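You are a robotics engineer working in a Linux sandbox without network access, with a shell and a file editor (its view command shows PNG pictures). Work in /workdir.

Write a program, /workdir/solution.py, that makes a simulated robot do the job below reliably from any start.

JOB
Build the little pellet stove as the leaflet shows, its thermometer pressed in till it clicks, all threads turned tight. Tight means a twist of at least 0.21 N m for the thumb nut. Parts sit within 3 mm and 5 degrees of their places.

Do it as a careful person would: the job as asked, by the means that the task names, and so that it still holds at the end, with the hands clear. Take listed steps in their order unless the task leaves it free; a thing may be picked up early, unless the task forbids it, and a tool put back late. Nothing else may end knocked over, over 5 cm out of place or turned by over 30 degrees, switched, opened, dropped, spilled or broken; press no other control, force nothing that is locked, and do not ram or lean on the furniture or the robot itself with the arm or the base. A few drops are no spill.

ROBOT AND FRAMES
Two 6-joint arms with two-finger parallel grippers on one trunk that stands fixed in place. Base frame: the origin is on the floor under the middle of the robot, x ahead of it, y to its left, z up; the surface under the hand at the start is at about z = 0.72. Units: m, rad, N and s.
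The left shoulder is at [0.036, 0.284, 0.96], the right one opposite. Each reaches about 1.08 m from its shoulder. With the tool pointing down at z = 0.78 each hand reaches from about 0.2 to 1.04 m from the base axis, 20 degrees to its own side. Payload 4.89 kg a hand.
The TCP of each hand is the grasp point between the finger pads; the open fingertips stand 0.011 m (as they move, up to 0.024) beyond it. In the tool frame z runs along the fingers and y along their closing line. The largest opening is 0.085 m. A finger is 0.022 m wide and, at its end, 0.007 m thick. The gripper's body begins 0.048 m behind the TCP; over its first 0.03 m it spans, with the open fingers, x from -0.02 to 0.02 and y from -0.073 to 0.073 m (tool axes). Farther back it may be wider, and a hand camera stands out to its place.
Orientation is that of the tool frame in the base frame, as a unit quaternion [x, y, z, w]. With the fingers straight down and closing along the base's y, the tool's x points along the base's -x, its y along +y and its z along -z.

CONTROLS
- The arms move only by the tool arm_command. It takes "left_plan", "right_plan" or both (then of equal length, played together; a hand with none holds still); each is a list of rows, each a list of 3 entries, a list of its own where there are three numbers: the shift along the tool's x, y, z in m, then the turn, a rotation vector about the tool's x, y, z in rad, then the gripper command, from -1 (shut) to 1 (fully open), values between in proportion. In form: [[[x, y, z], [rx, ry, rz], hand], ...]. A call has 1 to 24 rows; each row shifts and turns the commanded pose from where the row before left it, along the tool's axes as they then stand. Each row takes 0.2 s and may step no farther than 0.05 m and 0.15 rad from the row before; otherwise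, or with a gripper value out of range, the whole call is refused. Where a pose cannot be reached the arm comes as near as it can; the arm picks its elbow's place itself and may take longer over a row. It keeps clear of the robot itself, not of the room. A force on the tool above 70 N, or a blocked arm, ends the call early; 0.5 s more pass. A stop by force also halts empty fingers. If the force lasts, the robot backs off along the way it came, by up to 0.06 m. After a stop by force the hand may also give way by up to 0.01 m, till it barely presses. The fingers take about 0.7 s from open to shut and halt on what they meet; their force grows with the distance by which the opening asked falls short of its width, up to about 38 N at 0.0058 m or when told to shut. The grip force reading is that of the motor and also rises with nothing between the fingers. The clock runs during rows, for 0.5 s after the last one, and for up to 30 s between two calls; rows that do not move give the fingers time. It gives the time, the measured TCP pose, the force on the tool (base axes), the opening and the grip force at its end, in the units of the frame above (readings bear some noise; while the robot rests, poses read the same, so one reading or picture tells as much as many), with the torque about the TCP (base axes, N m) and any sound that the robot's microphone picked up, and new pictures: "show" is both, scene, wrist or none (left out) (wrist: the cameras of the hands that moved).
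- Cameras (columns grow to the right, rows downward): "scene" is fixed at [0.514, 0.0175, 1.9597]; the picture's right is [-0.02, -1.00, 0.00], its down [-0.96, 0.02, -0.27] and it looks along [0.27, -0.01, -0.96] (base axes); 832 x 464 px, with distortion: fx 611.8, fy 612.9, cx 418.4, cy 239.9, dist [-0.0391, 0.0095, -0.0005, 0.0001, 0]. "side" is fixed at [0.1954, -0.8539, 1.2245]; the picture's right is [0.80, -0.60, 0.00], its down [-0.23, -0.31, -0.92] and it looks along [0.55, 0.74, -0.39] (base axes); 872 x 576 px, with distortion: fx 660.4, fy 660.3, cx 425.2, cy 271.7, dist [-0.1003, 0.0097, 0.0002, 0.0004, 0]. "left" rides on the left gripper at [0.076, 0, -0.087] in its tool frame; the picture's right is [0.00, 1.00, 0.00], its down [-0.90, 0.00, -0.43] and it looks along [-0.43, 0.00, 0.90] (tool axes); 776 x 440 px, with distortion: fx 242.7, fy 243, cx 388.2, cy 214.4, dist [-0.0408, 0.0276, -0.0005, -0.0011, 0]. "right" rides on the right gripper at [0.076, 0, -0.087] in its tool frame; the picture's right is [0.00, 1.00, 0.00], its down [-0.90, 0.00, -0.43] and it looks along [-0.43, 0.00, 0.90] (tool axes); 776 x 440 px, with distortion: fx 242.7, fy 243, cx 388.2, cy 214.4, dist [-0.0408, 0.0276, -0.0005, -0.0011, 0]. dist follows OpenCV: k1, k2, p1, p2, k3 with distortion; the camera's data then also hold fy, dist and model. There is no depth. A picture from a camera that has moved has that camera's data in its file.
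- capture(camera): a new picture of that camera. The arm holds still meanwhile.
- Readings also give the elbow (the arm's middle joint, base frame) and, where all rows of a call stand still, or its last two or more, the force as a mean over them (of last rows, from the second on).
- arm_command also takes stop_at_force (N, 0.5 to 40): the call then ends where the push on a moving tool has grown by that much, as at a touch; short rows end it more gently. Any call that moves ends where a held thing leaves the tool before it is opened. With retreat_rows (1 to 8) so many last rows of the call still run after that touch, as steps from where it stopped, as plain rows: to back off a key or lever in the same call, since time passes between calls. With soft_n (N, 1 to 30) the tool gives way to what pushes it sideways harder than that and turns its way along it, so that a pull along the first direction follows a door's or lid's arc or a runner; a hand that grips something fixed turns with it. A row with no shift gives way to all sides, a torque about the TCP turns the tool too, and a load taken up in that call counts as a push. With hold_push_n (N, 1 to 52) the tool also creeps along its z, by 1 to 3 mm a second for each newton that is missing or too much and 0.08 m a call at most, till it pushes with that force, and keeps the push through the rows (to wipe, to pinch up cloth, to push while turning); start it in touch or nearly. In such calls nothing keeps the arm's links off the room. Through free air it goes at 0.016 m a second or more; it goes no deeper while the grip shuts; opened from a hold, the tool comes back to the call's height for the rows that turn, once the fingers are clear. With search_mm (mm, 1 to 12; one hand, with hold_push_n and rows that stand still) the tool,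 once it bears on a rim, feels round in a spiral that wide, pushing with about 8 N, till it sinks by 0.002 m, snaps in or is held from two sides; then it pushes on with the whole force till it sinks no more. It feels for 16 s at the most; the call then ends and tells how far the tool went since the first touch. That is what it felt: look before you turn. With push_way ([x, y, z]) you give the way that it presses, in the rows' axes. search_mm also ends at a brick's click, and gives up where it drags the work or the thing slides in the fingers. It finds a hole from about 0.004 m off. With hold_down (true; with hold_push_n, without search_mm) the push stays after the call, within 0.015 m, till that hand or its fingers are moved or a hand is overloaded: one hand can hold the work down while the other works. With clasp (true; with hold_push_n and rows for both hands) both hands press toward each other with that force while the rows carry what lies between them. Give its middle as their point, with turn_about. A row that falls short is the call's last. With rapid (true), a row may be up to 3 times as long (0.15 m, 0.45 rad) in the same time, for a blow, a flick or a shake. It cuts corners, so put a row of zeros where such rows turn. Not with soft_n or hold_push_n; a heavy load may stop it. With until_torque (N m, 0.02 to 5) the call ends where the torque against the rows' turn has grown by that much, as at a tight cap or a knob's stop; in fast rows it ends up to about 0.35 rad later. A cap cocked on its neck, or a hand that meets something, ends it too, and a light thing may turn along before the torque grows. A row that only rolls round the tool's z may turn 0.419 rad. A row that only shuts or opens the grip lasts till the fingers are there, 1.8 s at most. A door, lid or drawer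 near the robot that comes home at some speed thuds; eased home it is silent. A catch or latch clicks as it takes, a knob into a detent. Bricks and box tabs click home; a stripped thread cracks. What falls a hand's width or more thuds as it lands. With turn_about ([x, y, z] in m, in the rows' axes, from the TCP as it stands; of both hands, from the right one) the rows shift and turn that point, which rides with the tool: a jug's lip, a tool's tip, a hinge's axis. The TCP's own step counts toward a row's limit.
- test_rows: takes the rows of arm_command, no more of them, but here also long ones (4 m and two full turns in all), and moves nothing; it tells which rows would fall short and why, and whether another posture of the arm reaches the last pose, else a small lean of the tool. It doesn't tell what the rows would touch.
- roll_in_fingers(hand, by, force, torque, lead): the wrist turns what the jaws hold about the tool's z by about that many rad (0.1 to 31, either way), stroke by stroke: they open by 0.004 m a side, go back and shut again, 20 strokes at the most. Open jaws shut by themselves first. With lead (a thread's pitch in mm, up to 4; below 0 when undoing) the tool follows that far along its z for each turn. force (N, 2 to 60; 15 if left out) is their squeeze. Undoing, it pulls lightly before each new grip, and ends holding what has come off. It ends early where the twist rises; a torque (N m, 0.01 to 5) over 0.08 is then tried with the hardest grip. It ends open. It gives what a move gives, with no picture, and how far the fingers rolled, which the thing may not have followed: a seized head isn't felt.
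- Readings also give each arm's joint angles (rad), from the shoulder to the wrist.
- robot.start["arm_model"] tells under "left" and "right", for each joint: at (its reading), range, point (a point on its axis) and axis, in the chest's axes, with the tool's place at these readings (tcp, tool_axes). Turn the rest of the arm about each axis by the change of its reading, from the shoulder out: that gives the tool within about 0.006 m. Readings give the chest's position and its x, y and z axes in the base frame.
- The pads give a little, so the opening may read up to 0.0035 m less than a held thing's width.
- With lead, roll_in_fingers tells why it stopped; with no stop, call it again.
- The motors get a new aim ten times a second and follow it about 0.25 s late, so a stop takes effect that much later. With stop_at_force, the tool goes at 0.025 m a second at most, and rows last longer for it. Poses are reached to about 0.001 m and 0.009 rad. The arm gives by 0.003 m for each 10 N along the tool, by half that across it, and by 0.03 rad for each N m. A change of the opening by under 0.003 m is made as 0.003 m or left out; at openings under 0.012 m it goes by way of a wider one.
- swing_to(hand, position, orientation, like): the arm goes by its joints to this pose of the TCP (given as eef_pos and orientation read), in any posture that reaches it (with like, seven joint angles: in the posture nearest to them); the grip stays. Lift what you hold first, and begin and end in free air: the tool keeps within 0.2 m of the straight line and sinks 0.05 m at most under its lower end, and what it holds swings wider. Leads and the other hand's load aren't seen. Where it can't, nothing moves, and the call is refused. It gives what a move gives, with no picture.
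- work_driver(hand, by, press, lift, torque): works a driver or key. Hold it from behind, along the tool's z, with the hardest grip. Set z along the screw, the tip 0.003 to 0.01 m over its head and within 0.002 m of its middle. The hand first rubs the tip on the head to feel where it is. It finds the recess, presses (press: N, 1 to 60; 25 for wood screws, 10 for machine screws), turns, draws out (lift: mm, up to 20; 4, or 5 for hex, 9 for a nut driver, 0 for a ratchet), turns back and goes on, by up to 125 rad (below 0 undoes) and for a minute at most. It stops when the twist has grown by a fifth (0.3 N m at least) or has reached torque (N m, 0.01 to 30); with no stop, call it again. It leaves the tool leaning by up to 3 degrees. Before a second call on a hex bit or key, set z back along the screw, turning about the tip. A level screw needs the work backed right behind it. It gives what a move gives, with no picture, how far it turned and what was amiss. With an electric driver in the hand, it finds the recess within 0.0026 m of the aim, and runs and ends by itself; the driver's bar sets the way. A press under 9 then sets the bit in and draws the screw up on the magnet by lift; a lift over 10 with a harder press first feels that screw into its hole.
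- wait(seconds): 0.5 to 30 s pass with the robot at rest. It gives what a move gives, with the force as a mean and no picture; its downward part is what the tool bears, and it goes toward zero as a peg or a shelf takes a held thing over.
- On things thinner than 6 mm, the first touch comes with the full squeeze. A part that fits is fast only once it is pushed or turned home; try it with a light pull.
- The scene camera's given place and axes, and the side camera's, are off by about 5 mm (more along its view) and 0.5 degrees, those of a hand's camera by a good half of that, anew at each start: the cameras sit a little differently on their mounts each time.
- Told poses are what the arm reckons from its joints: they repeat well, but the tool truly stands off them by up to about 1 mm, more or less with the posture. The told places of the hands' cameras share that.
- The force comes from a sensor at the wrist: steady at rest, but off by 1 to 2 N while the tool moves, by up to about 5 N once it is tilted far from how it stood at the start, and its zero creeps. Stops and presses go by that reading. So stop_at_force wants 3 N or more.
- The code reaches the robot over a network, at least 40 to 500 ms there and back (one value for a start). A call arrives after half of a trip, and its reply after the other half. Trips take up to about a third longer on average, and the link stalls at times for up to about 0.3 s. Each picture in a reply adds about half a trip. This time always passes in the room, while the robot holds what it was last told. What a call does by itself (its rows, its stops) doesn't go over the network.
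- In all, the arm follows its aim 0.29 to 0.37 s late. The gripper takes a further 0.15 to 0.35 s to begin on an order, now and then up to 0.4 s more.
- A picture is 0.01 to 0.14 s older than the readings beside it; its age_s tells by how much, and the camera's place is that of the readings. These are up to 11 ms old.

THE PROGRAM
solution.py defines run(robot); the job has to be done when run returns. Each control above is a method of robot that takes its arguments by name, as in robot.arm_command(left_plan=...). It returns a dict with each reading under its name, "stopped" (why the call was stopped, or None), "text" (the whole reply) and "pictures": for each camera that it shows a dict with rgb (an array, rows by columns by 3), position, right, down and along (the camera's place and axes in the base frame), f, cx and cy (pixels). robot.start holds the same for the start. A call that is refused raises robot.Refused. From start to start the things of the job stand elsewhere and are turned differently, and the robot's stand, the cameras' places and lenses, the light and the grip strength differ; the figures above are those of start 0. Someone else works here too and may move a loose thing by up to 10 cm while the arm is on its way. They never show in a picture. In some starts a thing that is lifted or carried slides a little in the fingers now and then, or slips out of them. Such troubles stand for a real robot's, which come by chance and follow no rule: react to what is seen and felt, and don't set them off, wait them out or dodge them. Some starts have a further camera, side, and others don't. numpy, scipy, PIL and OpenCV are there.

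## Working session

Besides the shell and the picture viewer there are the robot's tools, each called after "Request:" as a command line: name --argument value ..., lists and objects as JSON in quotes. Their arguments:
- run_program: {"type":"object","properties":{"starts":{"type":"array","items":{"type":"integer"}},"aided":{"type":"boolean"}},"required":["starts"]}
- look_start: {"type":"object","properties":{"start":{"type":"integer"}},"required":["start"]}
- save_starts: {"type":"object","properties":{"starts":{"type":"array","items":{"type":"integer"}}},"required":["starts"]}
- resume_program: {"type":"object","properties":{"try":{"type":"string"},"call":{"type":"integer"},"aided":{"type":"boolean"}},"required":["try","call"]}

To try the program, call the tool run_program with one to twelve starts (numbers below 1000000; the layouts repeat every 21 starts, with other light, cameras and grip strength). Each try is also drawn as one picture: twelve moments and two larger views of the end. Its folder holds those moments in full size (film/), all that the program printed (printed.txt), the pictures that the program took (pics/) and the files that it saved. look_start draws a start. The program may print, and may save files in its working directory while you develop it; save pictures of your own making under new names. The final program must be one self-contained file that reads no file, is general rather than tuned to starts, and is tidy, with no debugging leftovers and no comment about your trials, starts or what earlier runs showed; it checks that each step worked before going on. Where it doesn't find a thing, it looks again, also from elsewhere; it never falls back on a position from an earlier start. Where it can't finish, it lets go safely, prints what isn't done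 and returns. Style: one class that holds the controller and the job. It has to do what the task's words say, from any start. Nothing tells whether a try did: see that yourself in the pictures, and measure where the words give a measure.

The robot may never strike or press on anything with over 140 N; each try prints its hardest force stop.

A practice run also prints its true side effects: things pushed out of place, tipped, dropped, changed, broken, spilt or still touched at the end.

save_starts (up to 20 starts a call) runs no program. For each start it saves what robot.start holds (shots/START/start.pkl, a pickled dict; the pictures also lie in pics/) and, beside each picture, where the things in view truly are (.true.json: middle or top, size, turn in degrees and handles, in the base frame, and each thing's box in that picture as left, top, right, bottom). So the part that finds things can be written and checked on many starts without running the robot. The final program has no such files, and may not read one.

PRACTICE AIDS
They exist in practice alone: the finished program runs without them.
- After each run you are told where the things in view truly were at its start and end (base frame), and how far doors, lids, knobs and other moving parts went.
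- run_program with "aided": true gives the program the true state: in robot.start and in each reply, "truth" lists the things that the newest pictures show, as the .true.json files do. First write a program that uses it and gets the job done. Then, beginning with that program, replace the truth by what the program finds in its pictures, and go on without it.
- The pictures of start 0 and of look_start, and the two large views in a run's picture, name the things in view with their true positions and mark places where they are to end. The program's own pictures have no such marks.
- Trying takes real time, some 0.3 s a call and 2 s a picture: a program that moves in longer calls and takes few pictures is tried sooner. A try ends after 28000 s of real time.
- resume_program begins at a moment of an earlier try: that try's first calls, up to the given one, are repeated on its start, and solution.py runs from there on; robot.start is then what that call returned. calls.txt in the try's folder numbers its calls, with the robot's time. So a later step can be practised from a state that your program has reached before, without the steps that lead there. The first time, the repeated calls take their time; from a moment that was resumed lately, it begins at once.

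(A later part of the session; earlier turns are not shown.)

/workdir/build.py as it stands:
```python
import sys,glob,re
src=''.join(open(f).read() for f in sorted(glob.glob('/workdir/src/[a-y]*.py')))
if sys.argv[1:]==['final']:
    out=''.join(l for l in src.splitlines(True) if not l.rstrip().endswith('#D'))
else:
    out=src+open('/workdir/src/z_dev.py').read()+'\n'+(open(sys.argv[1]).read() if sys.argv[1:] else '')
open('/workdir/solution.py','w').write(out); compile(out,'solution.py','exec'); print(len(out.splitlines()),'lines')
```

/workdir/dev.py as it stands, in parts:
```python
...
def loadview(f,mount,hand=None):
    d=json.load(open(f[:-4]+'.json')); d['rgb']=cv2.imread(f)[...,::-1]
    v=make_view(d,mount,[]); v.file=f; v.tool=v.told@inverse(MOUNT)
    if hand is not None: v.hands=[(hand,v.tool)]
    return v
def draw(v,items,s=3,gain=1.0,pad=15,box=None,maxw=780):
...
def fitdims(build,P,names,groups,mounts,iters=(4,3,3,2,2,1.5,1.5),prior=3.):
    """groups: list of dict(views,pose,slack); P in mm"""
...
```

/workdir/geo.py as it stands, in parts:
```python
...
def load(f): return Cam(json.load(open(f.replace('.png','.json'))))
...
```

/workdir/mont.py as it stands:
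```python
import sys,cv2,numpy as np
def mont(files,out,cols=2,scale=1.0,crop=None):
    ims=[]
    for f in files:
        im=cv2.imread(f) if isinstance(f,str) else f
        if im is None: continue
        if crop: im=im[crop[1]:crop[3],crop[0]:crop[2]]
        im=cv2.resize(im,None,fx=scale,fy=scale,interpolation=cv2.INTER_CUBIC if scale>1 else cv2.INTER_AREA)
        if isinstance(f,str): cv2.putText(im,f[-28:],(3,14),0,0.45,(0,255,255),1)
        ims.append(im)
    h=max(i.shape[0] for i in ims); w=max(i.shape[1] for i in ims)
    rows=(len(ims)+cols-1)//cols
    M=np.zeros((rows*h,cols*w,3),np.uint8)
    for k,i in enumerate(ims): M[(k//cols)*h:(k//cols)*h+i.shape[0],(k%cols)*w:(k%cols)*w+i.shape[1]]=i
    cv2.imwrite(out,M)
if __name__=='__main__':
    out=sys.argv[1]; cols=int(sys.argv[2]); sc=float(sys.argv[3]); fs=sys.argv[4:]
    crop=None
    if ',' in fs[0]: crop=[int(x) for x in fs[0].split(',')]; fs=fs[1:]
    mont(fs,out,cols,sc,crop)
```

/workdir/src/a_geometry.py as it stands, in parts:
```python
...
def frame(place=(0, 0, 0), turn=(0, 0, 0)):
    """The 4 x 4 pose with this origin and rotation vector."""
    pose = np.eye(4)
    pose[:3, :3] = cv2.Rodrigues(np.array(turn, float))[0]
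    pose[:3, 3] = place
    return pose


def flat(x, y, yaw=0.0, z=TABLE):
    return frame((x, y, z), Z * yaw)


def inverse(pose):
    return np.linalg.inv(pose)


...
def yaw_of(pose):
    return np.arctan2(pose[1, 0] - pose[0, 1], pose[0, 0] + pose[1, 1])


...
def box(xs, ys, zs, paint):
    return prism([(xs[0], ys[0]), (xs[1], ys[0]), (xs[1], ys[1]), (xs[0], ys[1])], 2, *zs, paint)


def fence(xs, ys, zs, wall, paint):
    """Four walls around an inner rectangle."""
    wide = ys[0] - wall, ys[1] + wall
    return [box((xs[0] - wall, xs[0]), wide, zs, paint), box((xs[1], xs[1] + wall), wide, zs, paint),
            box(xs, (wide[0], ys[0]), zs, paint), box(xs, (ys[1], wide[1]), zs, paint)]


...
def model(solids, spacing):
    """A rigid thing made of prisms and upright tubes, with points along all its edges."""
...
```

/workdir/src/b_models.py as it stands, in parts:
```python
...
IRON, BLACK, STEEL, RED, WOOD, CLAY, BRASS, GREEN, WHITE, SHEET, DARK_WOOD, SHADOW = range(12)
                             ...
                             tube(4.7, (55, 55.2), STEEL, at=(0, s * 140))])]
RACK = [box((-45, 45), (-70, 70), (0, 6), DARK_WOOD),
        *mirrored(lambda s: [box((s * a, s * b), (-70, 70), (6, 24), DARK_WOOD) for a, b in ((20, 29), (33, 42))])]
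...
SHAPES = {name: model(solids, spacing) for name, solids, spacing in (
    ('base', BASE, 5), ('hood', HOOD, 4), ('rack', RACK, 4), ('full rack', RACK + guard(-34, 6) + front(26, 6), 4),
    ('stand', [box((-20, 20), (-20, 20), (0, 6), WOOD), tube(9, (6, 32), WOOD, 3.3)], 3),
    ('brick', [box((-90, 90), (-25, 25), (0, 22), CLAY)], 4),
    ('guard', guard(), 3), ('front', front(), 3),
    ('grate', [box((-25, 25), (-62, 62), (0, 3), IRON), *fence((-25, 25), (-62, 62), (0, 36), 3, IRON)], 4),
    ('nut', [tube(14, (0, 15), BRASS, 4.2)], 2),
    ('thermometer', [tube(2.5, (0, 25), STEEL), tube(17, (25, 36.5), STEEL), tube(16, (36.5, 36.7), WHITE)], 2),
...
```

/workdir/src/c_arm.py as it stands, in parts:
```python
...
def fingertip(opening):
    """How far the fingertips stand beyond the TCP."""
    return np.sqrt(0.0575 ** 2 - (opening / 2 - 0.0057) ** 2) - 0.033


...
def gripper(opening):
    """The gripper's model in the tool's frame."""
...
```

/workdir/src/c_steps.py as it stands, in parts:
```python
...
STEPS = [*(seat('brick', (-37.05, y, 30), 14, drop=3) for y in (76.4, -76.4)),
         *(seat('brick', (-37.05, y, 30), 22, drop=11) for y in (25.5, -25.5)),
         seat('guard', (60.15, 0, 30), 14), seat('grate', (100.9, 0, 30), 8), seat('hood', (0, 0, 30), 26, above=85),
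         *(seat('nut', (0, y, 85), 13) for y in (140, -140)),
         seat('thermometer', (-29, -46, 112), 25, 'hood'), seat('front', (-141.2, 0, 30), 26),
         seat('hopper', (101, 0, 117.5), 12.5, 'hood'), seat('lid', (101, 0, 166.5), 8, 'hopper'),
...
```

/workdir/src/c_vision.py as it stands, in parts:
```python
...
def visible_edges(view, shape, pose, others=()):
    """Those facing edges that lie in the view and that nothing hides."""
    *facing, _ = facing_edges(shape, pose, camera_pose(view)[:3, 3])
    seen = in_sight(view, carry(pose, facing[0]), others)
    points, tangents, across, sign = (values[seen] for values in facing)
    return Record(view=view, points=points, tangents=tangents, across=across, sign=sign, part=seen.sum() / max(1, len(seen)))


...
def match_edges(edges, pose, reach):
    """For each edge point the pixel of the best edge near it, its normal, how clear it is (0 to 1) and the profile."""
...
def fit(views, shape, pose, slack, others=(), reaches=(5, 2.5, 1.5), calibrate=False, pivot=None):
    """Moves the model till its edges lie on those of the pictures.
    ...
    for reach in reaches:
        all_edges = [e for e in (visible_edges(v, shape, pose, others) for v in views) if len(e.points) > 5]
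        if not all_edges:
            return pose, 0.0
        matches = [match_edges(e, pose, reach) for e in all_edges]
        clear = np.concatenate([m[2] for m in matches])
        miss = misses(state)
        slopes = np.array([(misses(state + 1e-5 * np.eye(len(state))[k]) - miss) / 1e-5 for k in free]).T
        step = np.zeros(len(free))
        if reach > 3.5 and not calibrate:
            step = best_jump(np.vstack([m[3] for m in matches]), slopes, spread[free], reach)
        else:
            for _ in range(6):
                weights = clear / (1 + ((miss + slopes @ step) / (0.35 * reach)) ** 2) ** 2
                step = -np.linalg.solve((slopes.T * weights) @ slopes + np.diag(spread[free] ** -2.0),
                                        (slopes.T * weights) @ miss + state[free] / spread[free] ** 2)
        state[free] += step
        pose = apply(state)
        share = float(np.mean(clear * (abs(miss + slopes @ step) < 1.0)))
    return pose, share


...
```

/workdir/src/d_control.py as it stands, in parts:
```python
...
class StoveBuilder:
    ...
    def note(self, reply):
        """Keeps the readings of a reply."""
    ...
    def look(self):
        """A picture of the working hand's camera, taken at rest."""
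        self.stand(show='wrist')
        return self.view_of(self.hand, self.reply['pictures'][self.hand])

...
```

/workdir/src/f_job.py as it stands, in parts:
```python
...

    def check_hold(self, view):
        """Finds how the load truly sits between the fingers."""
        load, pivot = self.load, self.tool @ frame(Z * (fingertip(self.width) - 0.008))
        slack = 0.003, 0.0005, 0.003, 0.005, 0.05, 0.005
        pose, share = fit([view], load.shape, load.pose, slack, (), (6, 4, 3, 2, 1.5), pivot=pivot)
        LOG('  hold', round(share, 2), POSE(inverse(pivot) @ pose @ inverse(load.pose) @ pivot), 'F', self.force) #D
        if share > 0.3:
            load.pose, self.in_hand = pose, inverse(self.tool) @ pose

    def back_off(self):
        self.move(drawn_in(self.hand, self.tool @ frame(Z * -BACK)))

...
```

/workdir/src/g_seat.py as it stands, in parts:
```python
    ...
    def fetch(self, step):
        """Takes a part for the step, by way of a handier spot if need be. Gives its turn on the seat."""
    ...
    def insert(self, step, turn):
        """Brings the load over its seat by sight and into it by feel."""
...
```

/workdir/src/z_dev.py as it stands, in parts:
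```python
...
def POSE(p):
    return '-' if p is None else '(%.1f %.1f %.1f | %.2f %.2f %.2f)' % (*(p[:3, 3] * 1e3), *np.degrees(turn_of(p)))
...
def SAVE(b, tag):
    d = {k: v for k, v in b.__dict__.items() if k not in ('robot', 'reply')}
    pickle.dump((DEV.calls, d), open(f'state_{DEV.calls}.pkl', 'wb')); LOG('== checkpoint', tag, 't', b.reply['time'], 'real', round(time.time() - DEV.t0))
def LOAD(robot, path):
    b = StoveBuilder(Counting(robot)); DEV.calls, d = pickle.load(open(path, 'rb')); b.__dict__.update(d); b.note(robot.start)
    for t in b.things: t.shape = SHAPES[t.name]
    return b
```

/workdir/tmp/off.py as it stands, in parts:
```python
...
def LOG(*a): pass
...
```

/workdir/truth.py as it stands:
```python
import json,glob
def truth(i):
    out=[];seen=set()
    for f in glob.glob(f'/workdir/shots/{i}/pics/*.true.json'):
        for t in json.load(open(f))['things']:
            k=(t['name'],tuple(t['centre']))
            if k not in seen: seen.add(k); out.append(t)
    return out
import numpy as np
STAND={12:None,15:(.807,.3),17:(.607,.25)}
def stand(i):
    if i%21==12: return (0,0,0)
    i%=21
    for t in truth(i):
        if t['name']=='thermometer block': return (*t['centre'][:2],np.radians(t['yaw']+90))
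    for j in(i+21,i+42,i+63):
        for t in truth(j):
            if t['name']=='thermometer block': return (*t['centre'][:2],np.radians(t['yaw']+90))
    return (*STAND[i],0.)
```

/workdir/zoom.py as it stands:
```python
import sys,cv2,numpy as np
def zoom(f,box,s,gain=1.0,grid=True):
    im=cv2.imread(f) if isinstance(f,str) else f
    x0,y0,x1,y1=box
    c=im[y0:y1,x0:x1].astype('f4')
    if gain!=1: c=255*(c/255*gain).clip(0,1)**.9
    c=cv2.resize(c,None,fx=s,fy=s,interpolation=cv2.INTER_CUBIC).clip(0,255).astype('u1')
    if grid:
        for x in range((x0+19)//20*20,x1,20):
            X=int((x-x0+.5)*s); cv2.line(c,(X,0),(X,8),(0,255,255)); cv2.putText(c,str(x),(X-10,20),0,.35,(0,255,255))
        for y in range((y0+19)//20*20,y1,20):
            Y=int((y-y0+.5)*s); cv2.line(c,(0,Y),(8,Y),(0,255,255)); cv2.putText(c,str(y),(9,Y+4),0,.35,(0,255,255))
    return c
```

View /workdir/tmp/m.png

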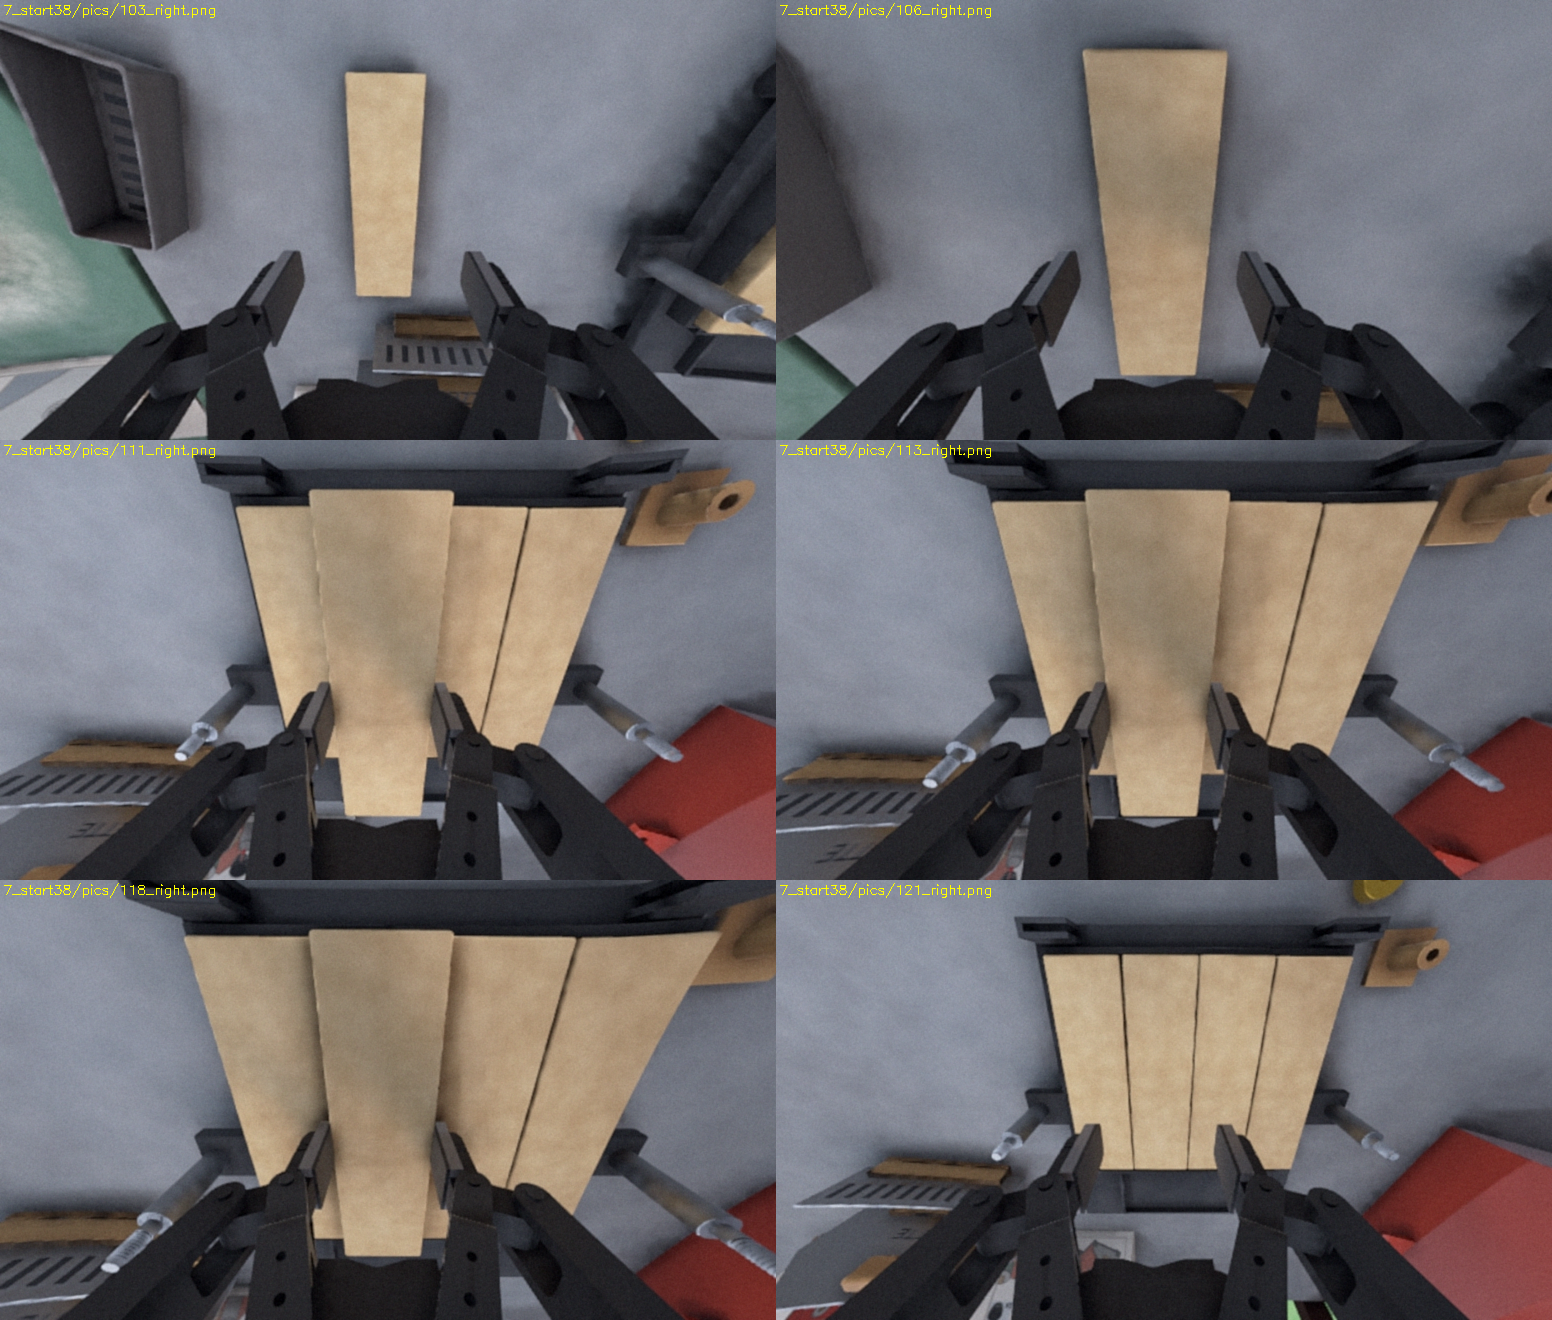

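```bash
cd /workdir && P=runs/017_start38/pics; python3 mont.py tmp/m.png 2 1.0 $P/124_right.png $P/127_right.png $P/133_right.png $P/135_right.png $P/142_right.png $P/145_right.png
```

```text
(no output)
```

View /workdir/tmp/m.png

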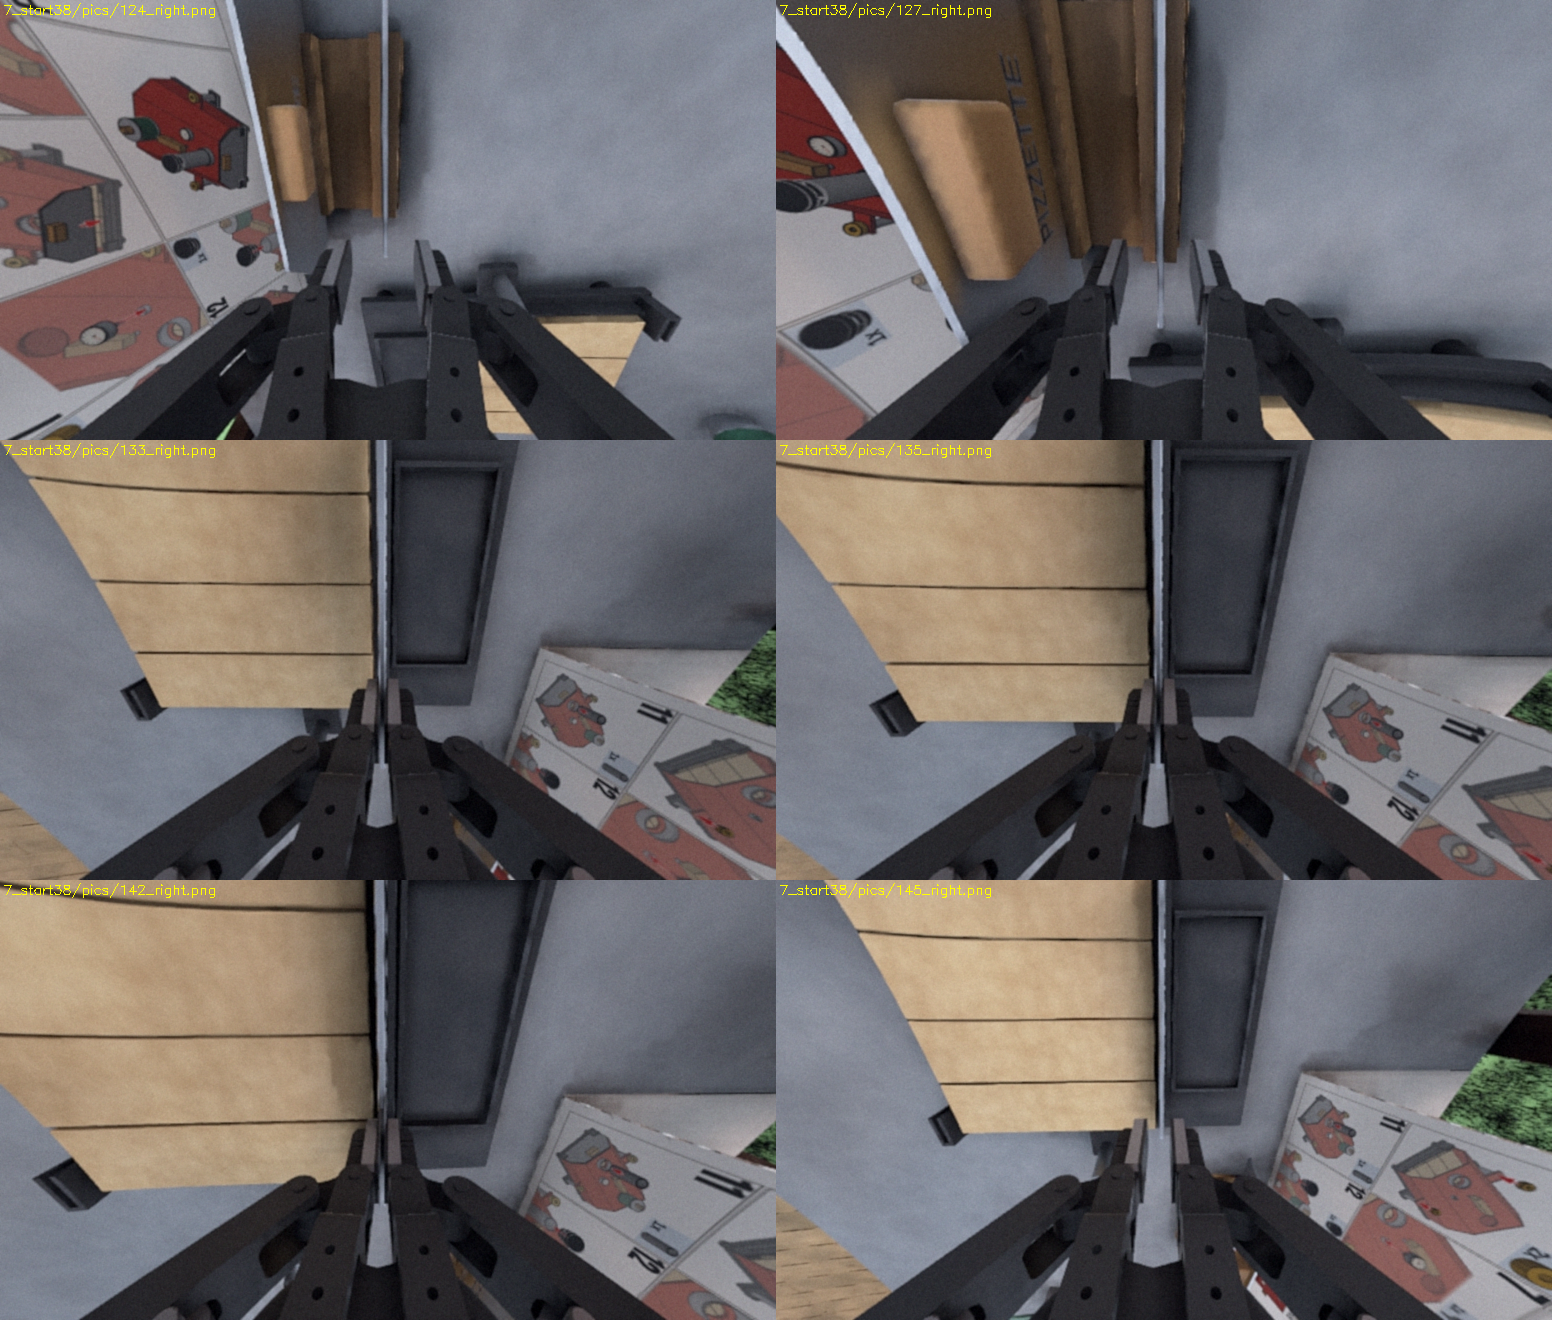

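```bash
cd /workdir && P=runs/017_start38/pics; python3 mont.py tmp/m.png 2 1.0 $P/147_right.png $P/167_right.png $P/173_right.png $P/193_right.png $P/206_left.png $P/217_left.png
```

```text
(no output)
```

View /workdir/tmp/m.png

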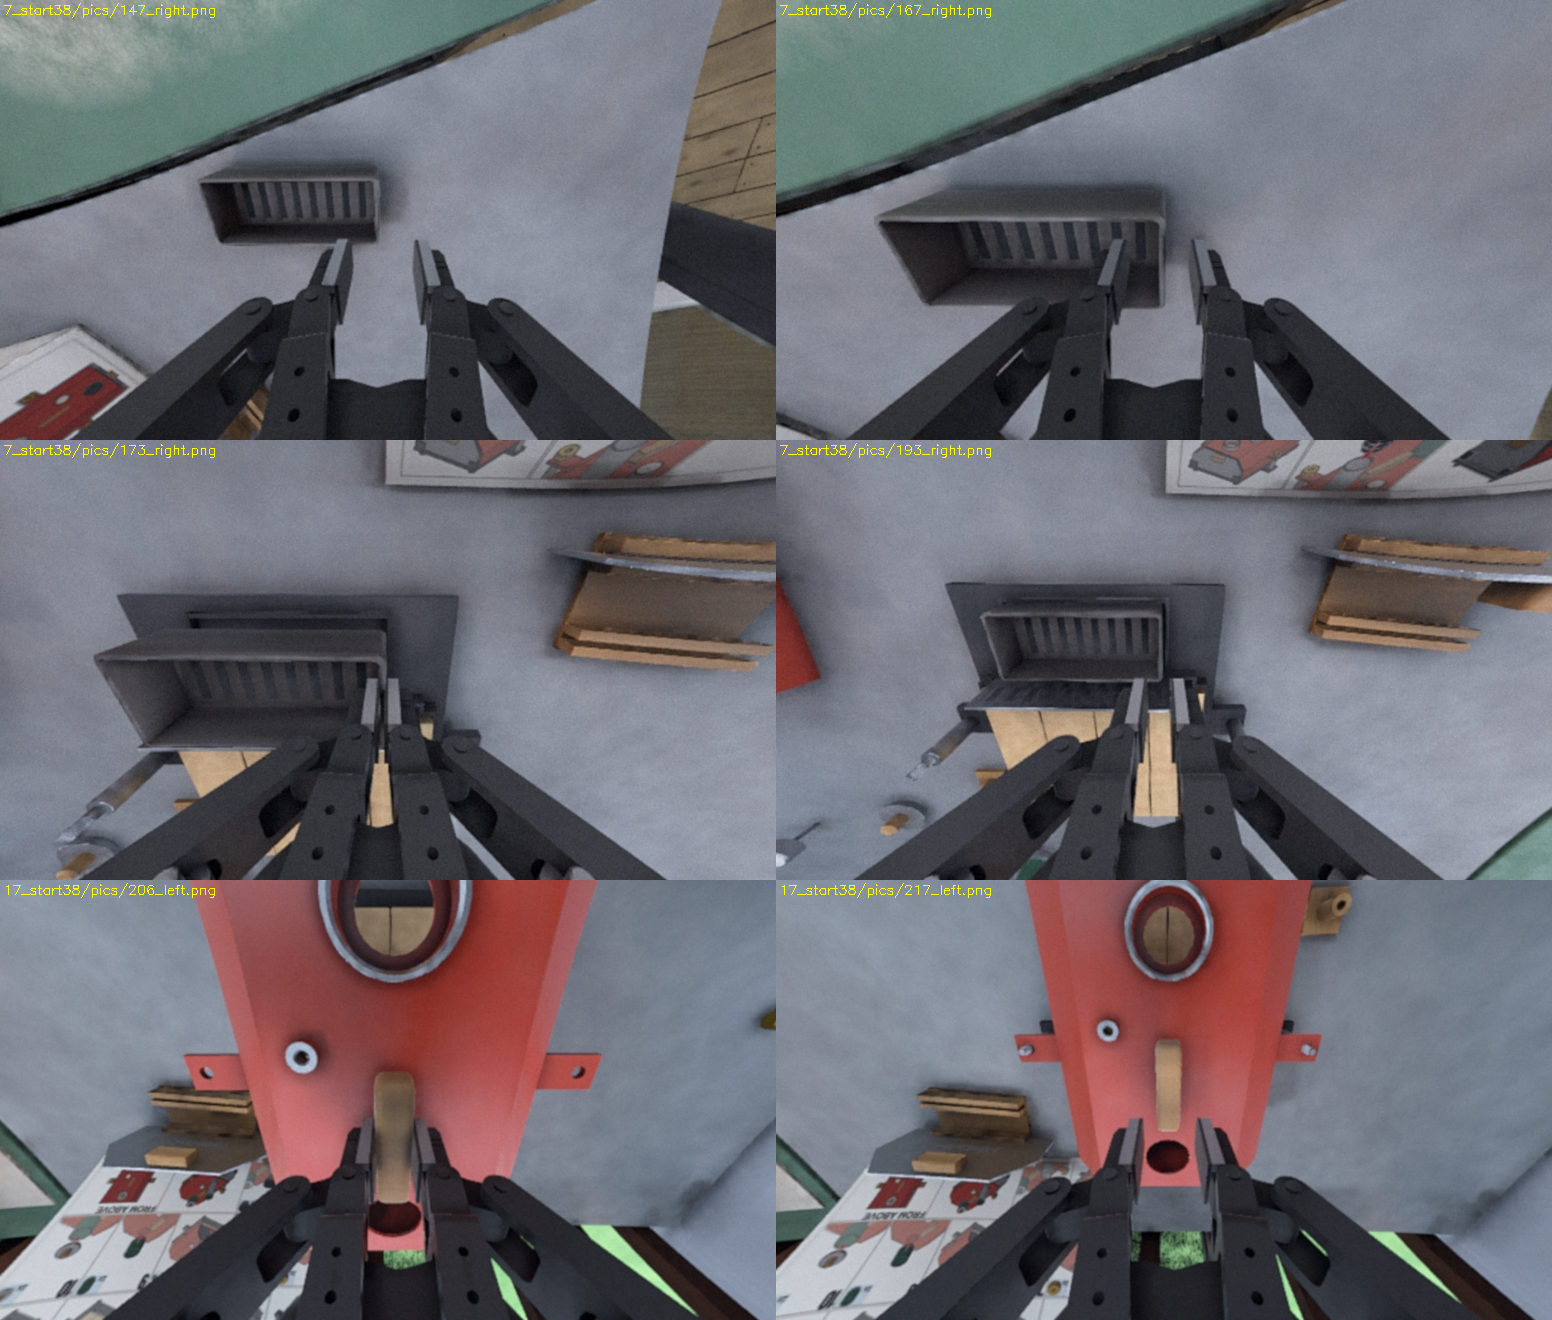

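```bash
cd /workdir && cat > tmp/g1.py <<'E'
from dev import *
R='runs/017_start38/'
calls,d=pickle.load(open(R+'state_118.pkl','rb'))
m=d['mounts']['right']
v1=loadview(R+'pics/147_right.png',m,gripper(.033)); v2=loadview(R+'pics/167_right.png',m,gripper(.033))
p=flat(.6368,-.4595,np.radians(71))
ims=[]
for v in (v1,v2):
    q,s=fit([v],SHAPES['grate'],p,(.003,.003,.0003,0,0,.03))
    print(s,q[:3,3],np.degrees(yaw_of(q)))
    ims.append(draw(v,[(SHAPES['grate'],q)],s=4,gain=1.6))
    e=visible_edges(v,SHAPES['grate'],q); f,n,cl,_=match_edges(e,q,1.5)
    print(len(cl),cl.mean())
mont(ims,'tmp/m.png',2)
E
PYTHONPATH=. python3 tmp/g1.py
```

```text
Traceback (most recent call last):
  File "/workdir/tmp/g1.py", line 1, in <module>
    from dev import *
  File "/workdir/dev.py", line 2, in <module>
    exec(''.join(open(f).read() for f in sorted(glob.glob('/workdir/src/[a-c]*.py'))))
    ~~~~^^^^^^^^^^^^^^^^^^^^^^^^^^^^^^^^^^^^^^^^^^^^^^^^^^^^^^^^^^^^^^^^^^^^^^^^^^^^^^
  File "<string>", line 6, in <module>
ModuleNotFoundError: No module named 'cv2'
```

View /workdir/tmp/m.png

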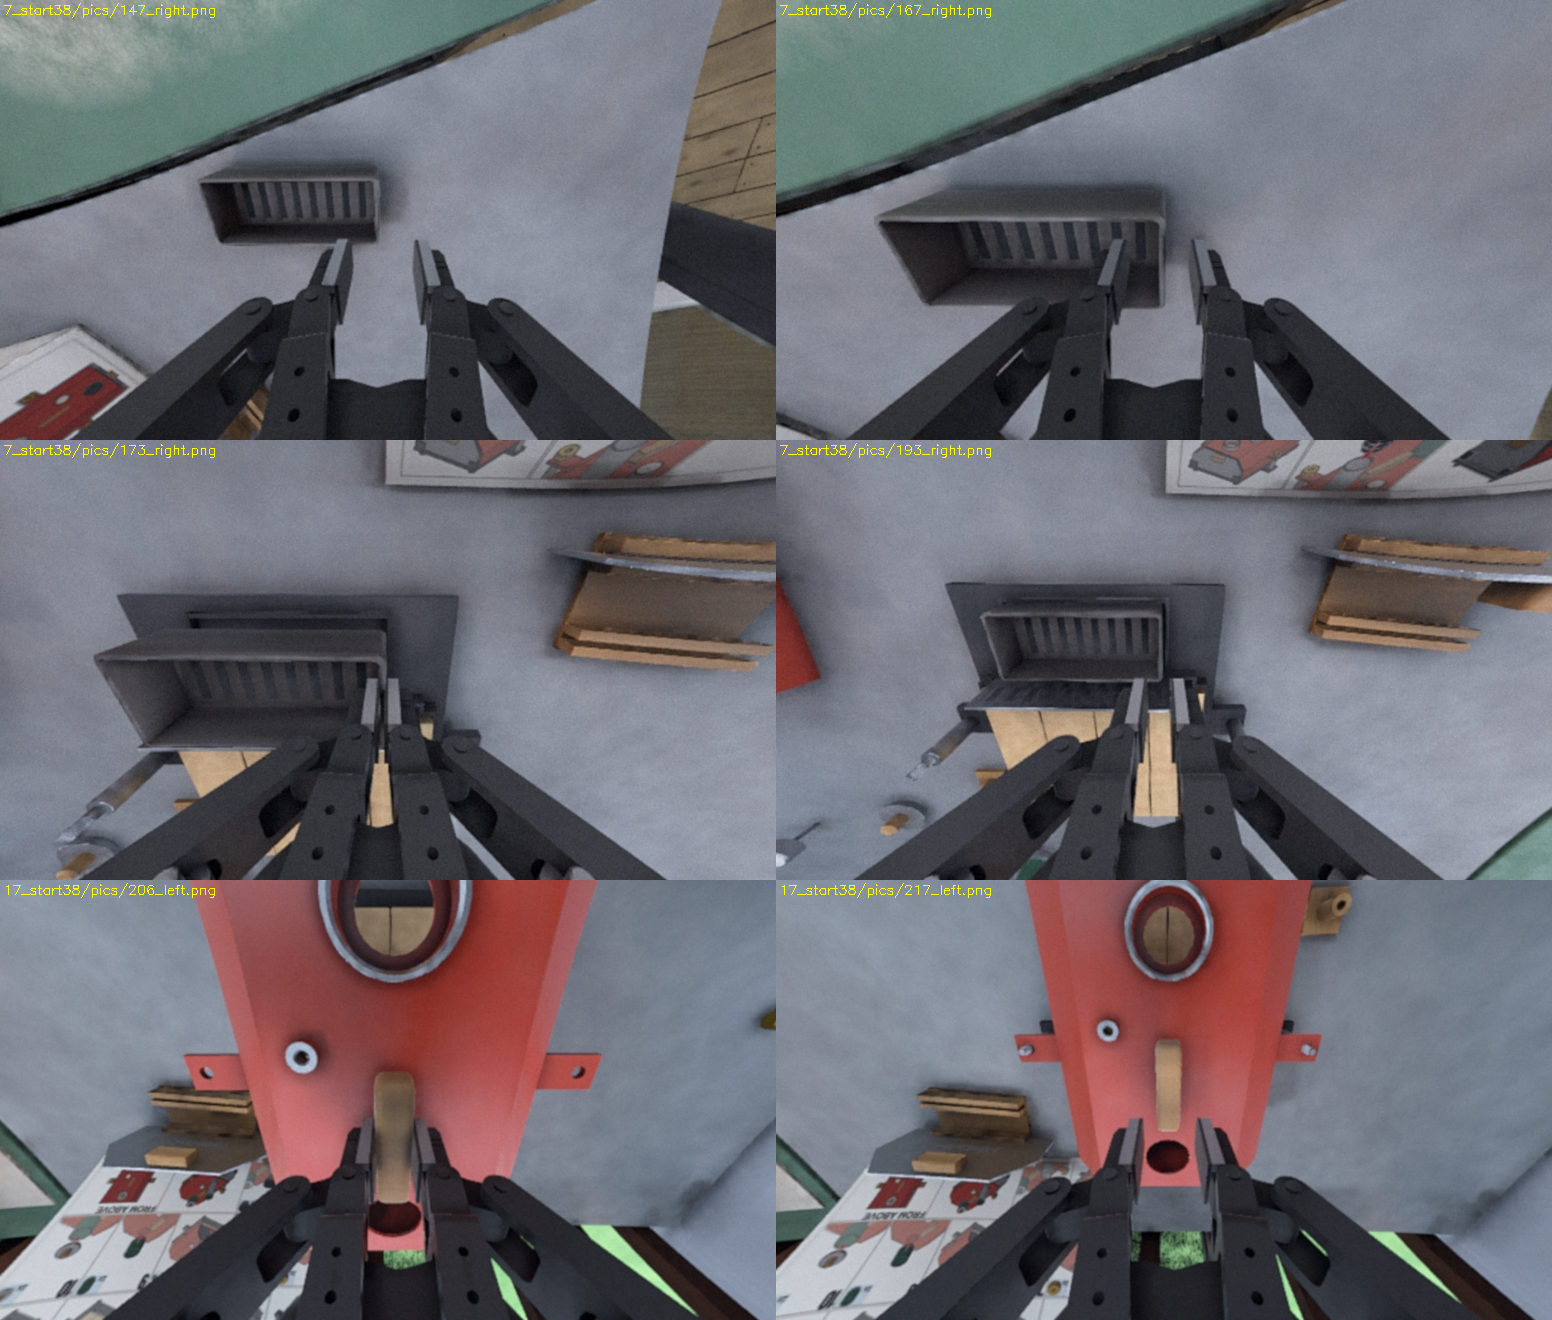

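```bash
cd /workdir && printf '#!/bin/bash\ncd /workdir; PYTHONPATH=/workdir:/workdir/tmp:$PYTHONPATH python3 "$@"\n' > py && chmod +x py && rm tmp/m.png && ./py tmp/g1.py
```

```text
0.5153050418692233 [ 0.6357 -0.4591  0.72  ] 71.14637136096043
275 0.71703849057961
0.48326776299804164 [ 0.6364 -0.4591  0.7197] 71.56934960673604
230 0.6800309352891782
```

View /workdir/tmp/m.png

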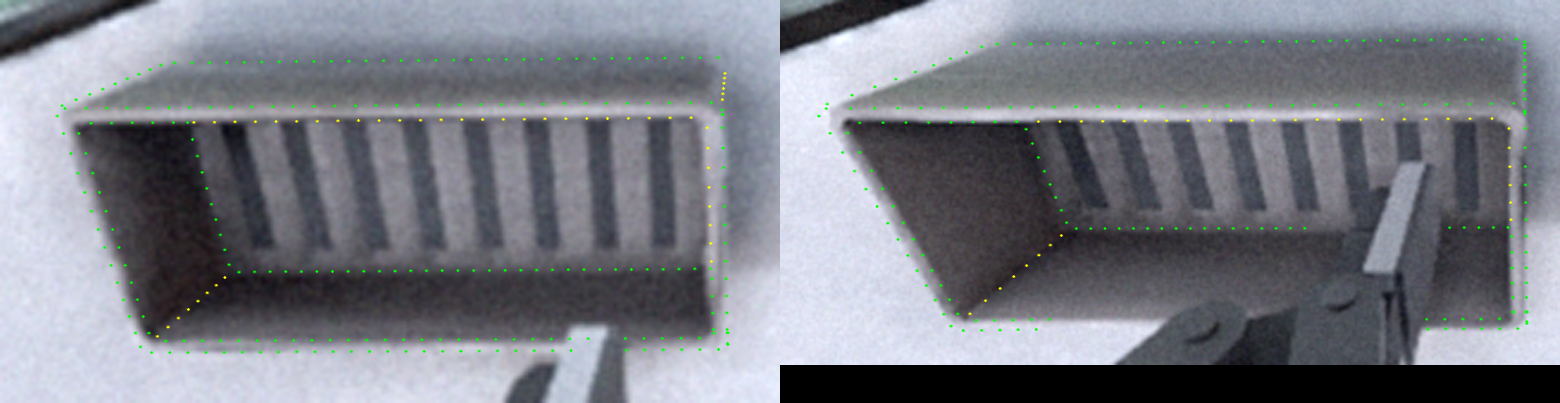

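```bash
cd /workdir && sed -i 's/f,nm,cl=match_edges(e,g\[.pose.\],reach)/f,nm,cl,_=match_edges(e,g["pose"],reach)/' dev.py && cat > tmp/g1.py <<'E'
from dev import *
R='runs/017_start38/'
calls,d=pickle.load(open(R+'state_118.pkl','rb'))
m=d['mounts']['right']
vs=[loadview(R+f'pics/{n}_right.png',m,gripper(.033)) for n in (147,152,167)]+[loadview(R+'pics/103_right.png',m,gripper(.08))]
p=flat(.6362,-.4592,np.radians(71.2))
def build(P):
    return model([box((-P['a'],P['a']),(-P['b'],P['b']),(0,P['f']),IRON),*fence((-P['a'],P['a']),(-P['b'],P['b']),(0,P['h']),P['w'],IRON),
      *[box((-P['sx'],P['sx']),(k*P['p']-P['sw'],k*P['p']+P['sw']),(P['f'],P['f']+.1),BLACK) for k in np.arange(-3.5,4)]],4)
P=dict(a=25,b=62,f=3,h=35.5,w=2.6,sx=19,p=14.5,sw=2.8)
g=[dict(views=vs,pose=p,slack=(.002,.002,0,0,0,.02))]
P=fitdims(build,P,list(P),g,[],iters=(4,3,3,2,2,1.5,1.5))
sh=build(P); ims=[]
for v in vs:
    q,s=fit([v],sh,p,(.003,.003,.0003,0,0,.03))
    print(s,q[:3,3],np.degrees(yaw_of(q)))
    ims.append(draw(v,[(sh,q)],s=4,gain=1.6))
mont(ims,'tmp/m.png',2)
E
./py tmp/g1.py
```

```text
n 2000 share 0.721 mad 0.272
a=25.17, b=62.11, f=3.81, h=35.35, w=2.38, sx=18.04, p=14.28, sw=2.99
pose [ 0.6367 -0.4592  0.72  ] [-0.   -0.   71.06]
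0.7398349177783171 [ 0.6368 -0.4596  0.72  ] 71.14018663889847
0.7435930002388179 [ 0.6366 -0.4594  0.7201] 71.23957652057167
0.7351671386694337 [ 0.6368 -0.4589  0.72  ] 71.03670053805887
0.7174252721680875 [ 0.6368 -0.4594  0.7199] 70.94213547662028
```

View /workdir/tmp/m.png

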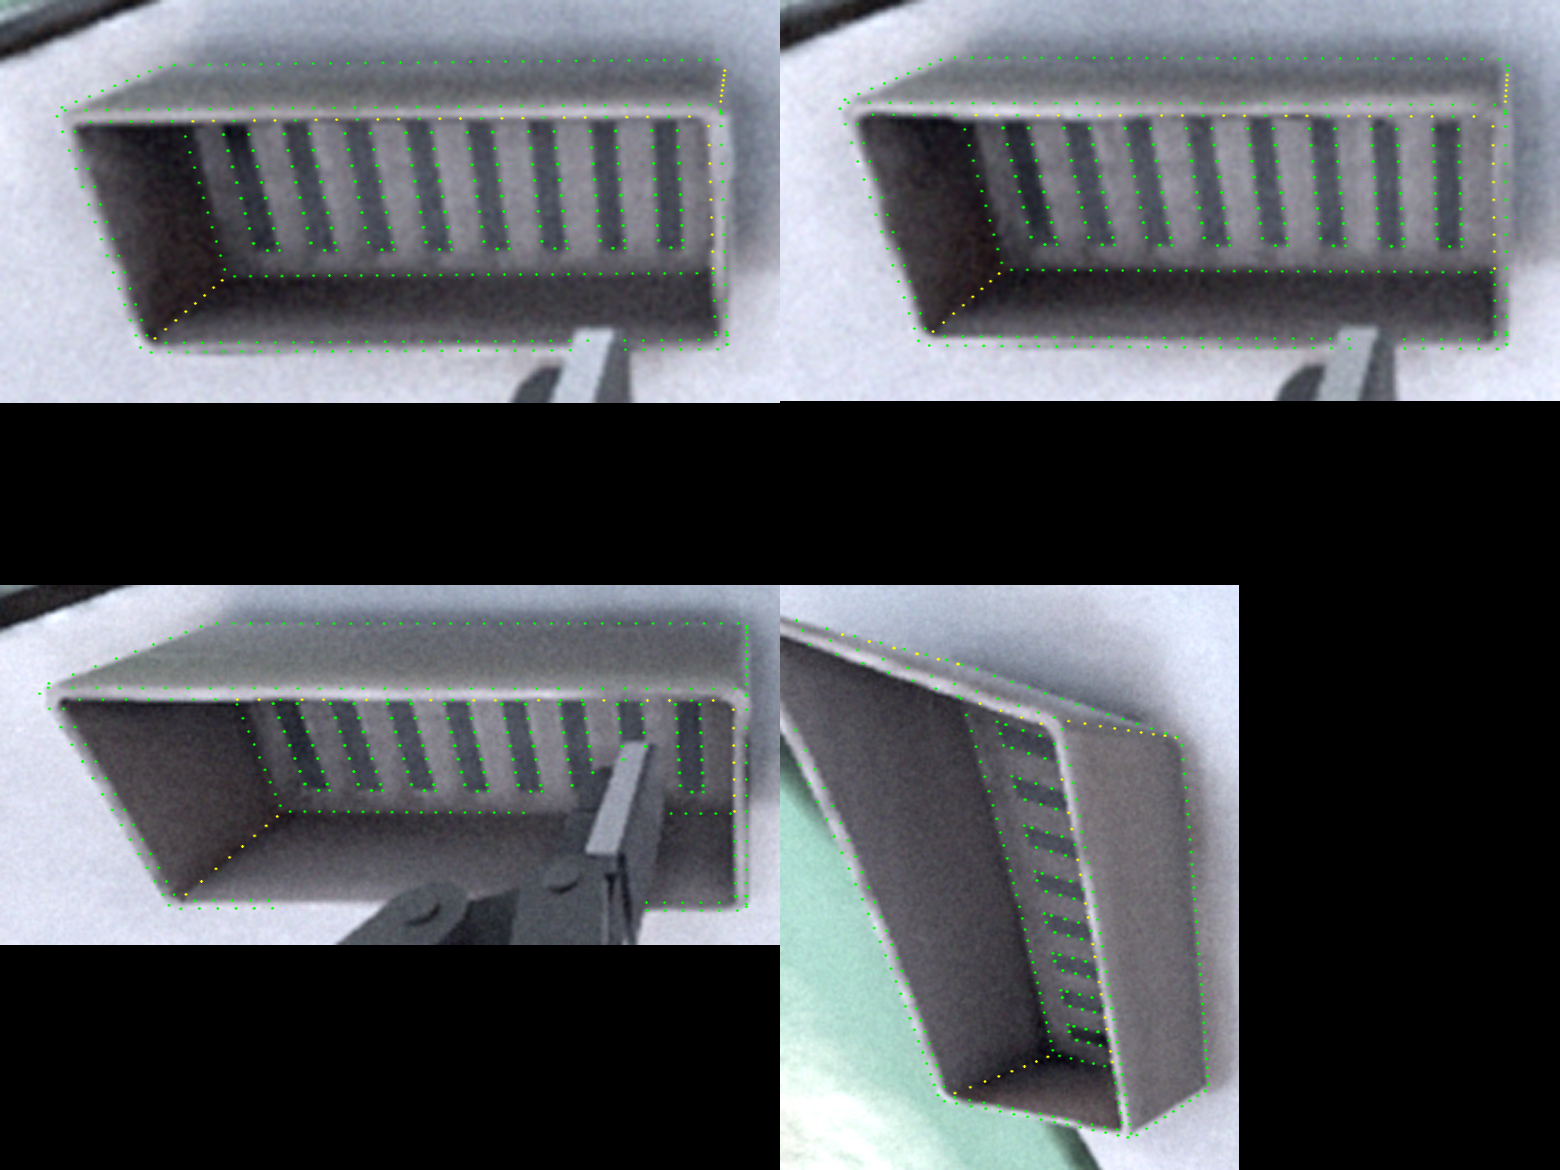

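```bash
cd /workdir && ls tmp shots | tr '\n' ' '; cat tmp/off.py; python3 - <<'E'
import re
p='src/b_models.py'; s=open(p).read()
s=s.replace("""    ('grate', [box((-25, 25), (-62, 62), (0, 3), IRON), *fence((-25, 25), (-62, 62), (0, 36), 3, IRON)], 4),
""","""    ('grate', GRATE, 4),
""")
s=s.replace("RACK = [","""GRATE = [box((-25.2, 25.2), (-62.1, 62.1), (0, 3.8), IRON), *fence((-25.2, 25.2), (-62.1, 62.1), (0, 35.4), 2.5, IRON),
         *(box((-18, 18), (y - 3, y + 3), (3.8, 3.9), BLACK) for y in np.linspace(-50, 50, 8))]
RACK = [""",1)
open(p,'w').write(s)
p='src/c_vision.py'; s=open(p).read()
s=s.replace("""                weights = clear / (1 + ((miss + slopes @ step) / (0.35 * reach)) ** 2) ** 2
""","""                weights = trust * clear / (1 + ((miss + slopes @ step) / (0.35 * reach)) ** 2) ** 2
""")
s=s.replace("""        step = np.zeros(len(free))
        if reach""","""        step, trust = np.zeros(len(free)), min(1.0, 40 * len(matches) / len(miss))
        if reach""")
open(p,'w').write(s)
p='src/f_job.py'; s=open(p).read()
old=s[s.index("    def check_hold"):s.index("    def back_off")]
new='''    def check_hold(self, view):
        """Finds how the load truly sits between the fingers: about as it did before, unless it has clearly slid."""
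        load, pivot = self.load, self.tool @ frame(Z * (fingertip(self.width) - 0.008))
        fits = [fit([view], load.shape, load.pose, (shift, 0.0004, shift, 0.002, turn, 0.002), (), reaches, pivot=pivot)
                for shift, turn, reaches in ((0.0006, 0.004, (3, 2, 1.5)), (0.004, 0.06, (9, 5, 3, 2, 1.5)))]
        pose, share = fits[fits[1][1] > fits[0][1] + 0.06]
        LOG('  hold', *(f'{s:.2f} ' + POSE(inverse(pivot) @ p @ inverse(load.pose) @ pivot) for p, s in fits), 'F', self.force) #D
        if share > 0.3:
            load.pose, self.in_hand = pose, inverse(self.tool) @ pose

'''
s=s.replace(old,new)
open(p,'w').write(s)
E
cat > tmp/z2.py <<'E'
def run(robot):
    b = LOAD(robot, '/workdir/runs/017_start38/state_184.pkl')
    st = STEPS[7]
    turn = b.fetch(st); SAVE(b,'nut held')
    b.insert(st, turn); SAVE(b,'nut on')
    for k in range(3):
        r = b.robot.roll_in_fingers(hand=b.hand, by=31, force=15, torque=0.3, lead=1.25)
        print(r['text']); print({k:v for k,v in r.items() if k not in ('text','pictures','truth')})
        b.load=None; b.note(r); b.opening[b.hand]=b.width
        b.look()
        if r['stopped']: break
    SAVE(b,'rolled')
E
python3 build.py tmp/z2.py
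```

```text
shots: 0 1 10 11 12 13 14 15 16 17 18 19 2 20 21 22 23 24 25 3 33 4 42 5 54 6 7 75 8 9  tmp: a.png b.png base.pkl colours.py det.py g1.py hood.pkl m.png m17.pkl m_base.py m_hood.py m_plates.py m_small.py o010.png o013.png off.py reach.py room.py t.py t1.py t2.py t3.py t4.py t5.py t6.py tri1.py z1.py z2.py z_collect.py import sys,glob,pickle,time; sys.path.insert(0,'/workdir')
exec(''.join(open(f).read() for f in sorted(glob.glob('/workdir/src/[a-y]*.py')))+open('/workdir/src/z_dev.py').read())
from truth import *
def LOG(*a): pass
def tpose(t):
    k=NAMES[t['name']]; sh=SHAPES[k]; P=flat(*t['centre'][:2],np.radians(t['yaw']+90),t['centre'][2])@frame(turn=Y*-np.radians(t['tilt']))
    mid=(sh.low+sh.high)/2
    if k=='cowl': mid=np.array([0,0,.0225])
    return k,P@frame(-mid)
def world(i):
    b=StoveBuilder(Record(start=pickle.load(open(f'/workdir/shots/{i}/start.pkl','rb'))))
    s=stand(i)
    if i%21==12: home=flat(.58,-.6,np.radians(-46))
    else: home=flat(*s)@frame((.1265,-.17,0))
    b.base=b.add('base',home); b.base.seated=True; b.table=b.home=home
    b.add('stand',home@frame((-.1265,.17,0)))
    T={}
    for j in (i,i+21,i+42,i+63):
        for t in truth(j):
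            if t['name'] in NAMES and NAMES[t['name']]!='stand' and not any(n==t['name'] and size(np.subtract(c,t['centre']))<.012 for n,c in T): T[t['name'],tuple(t['centre'])]=t
    for t in T.values():
        k,P=tpose(t); b.add(k,P if k in PLATE_PLACES else ground_of(P))
    if b.named('guard'): b.add('rack',ground_of(b.named('guard')[0].pose@inverse(PLATE_PLACES['guard'])))
    for hand in SIDES:
        poses = (b.rest_pose(hand, heading * SIDES[hand]) for heading in np.arange(-0.3, -1.2, -0.15))
        b.rests[hand] = next((p for p in poses if b.clearance(hand, [p], WIDEST) > 0.035), b.rests[hand])
    return b
1480 lines
```

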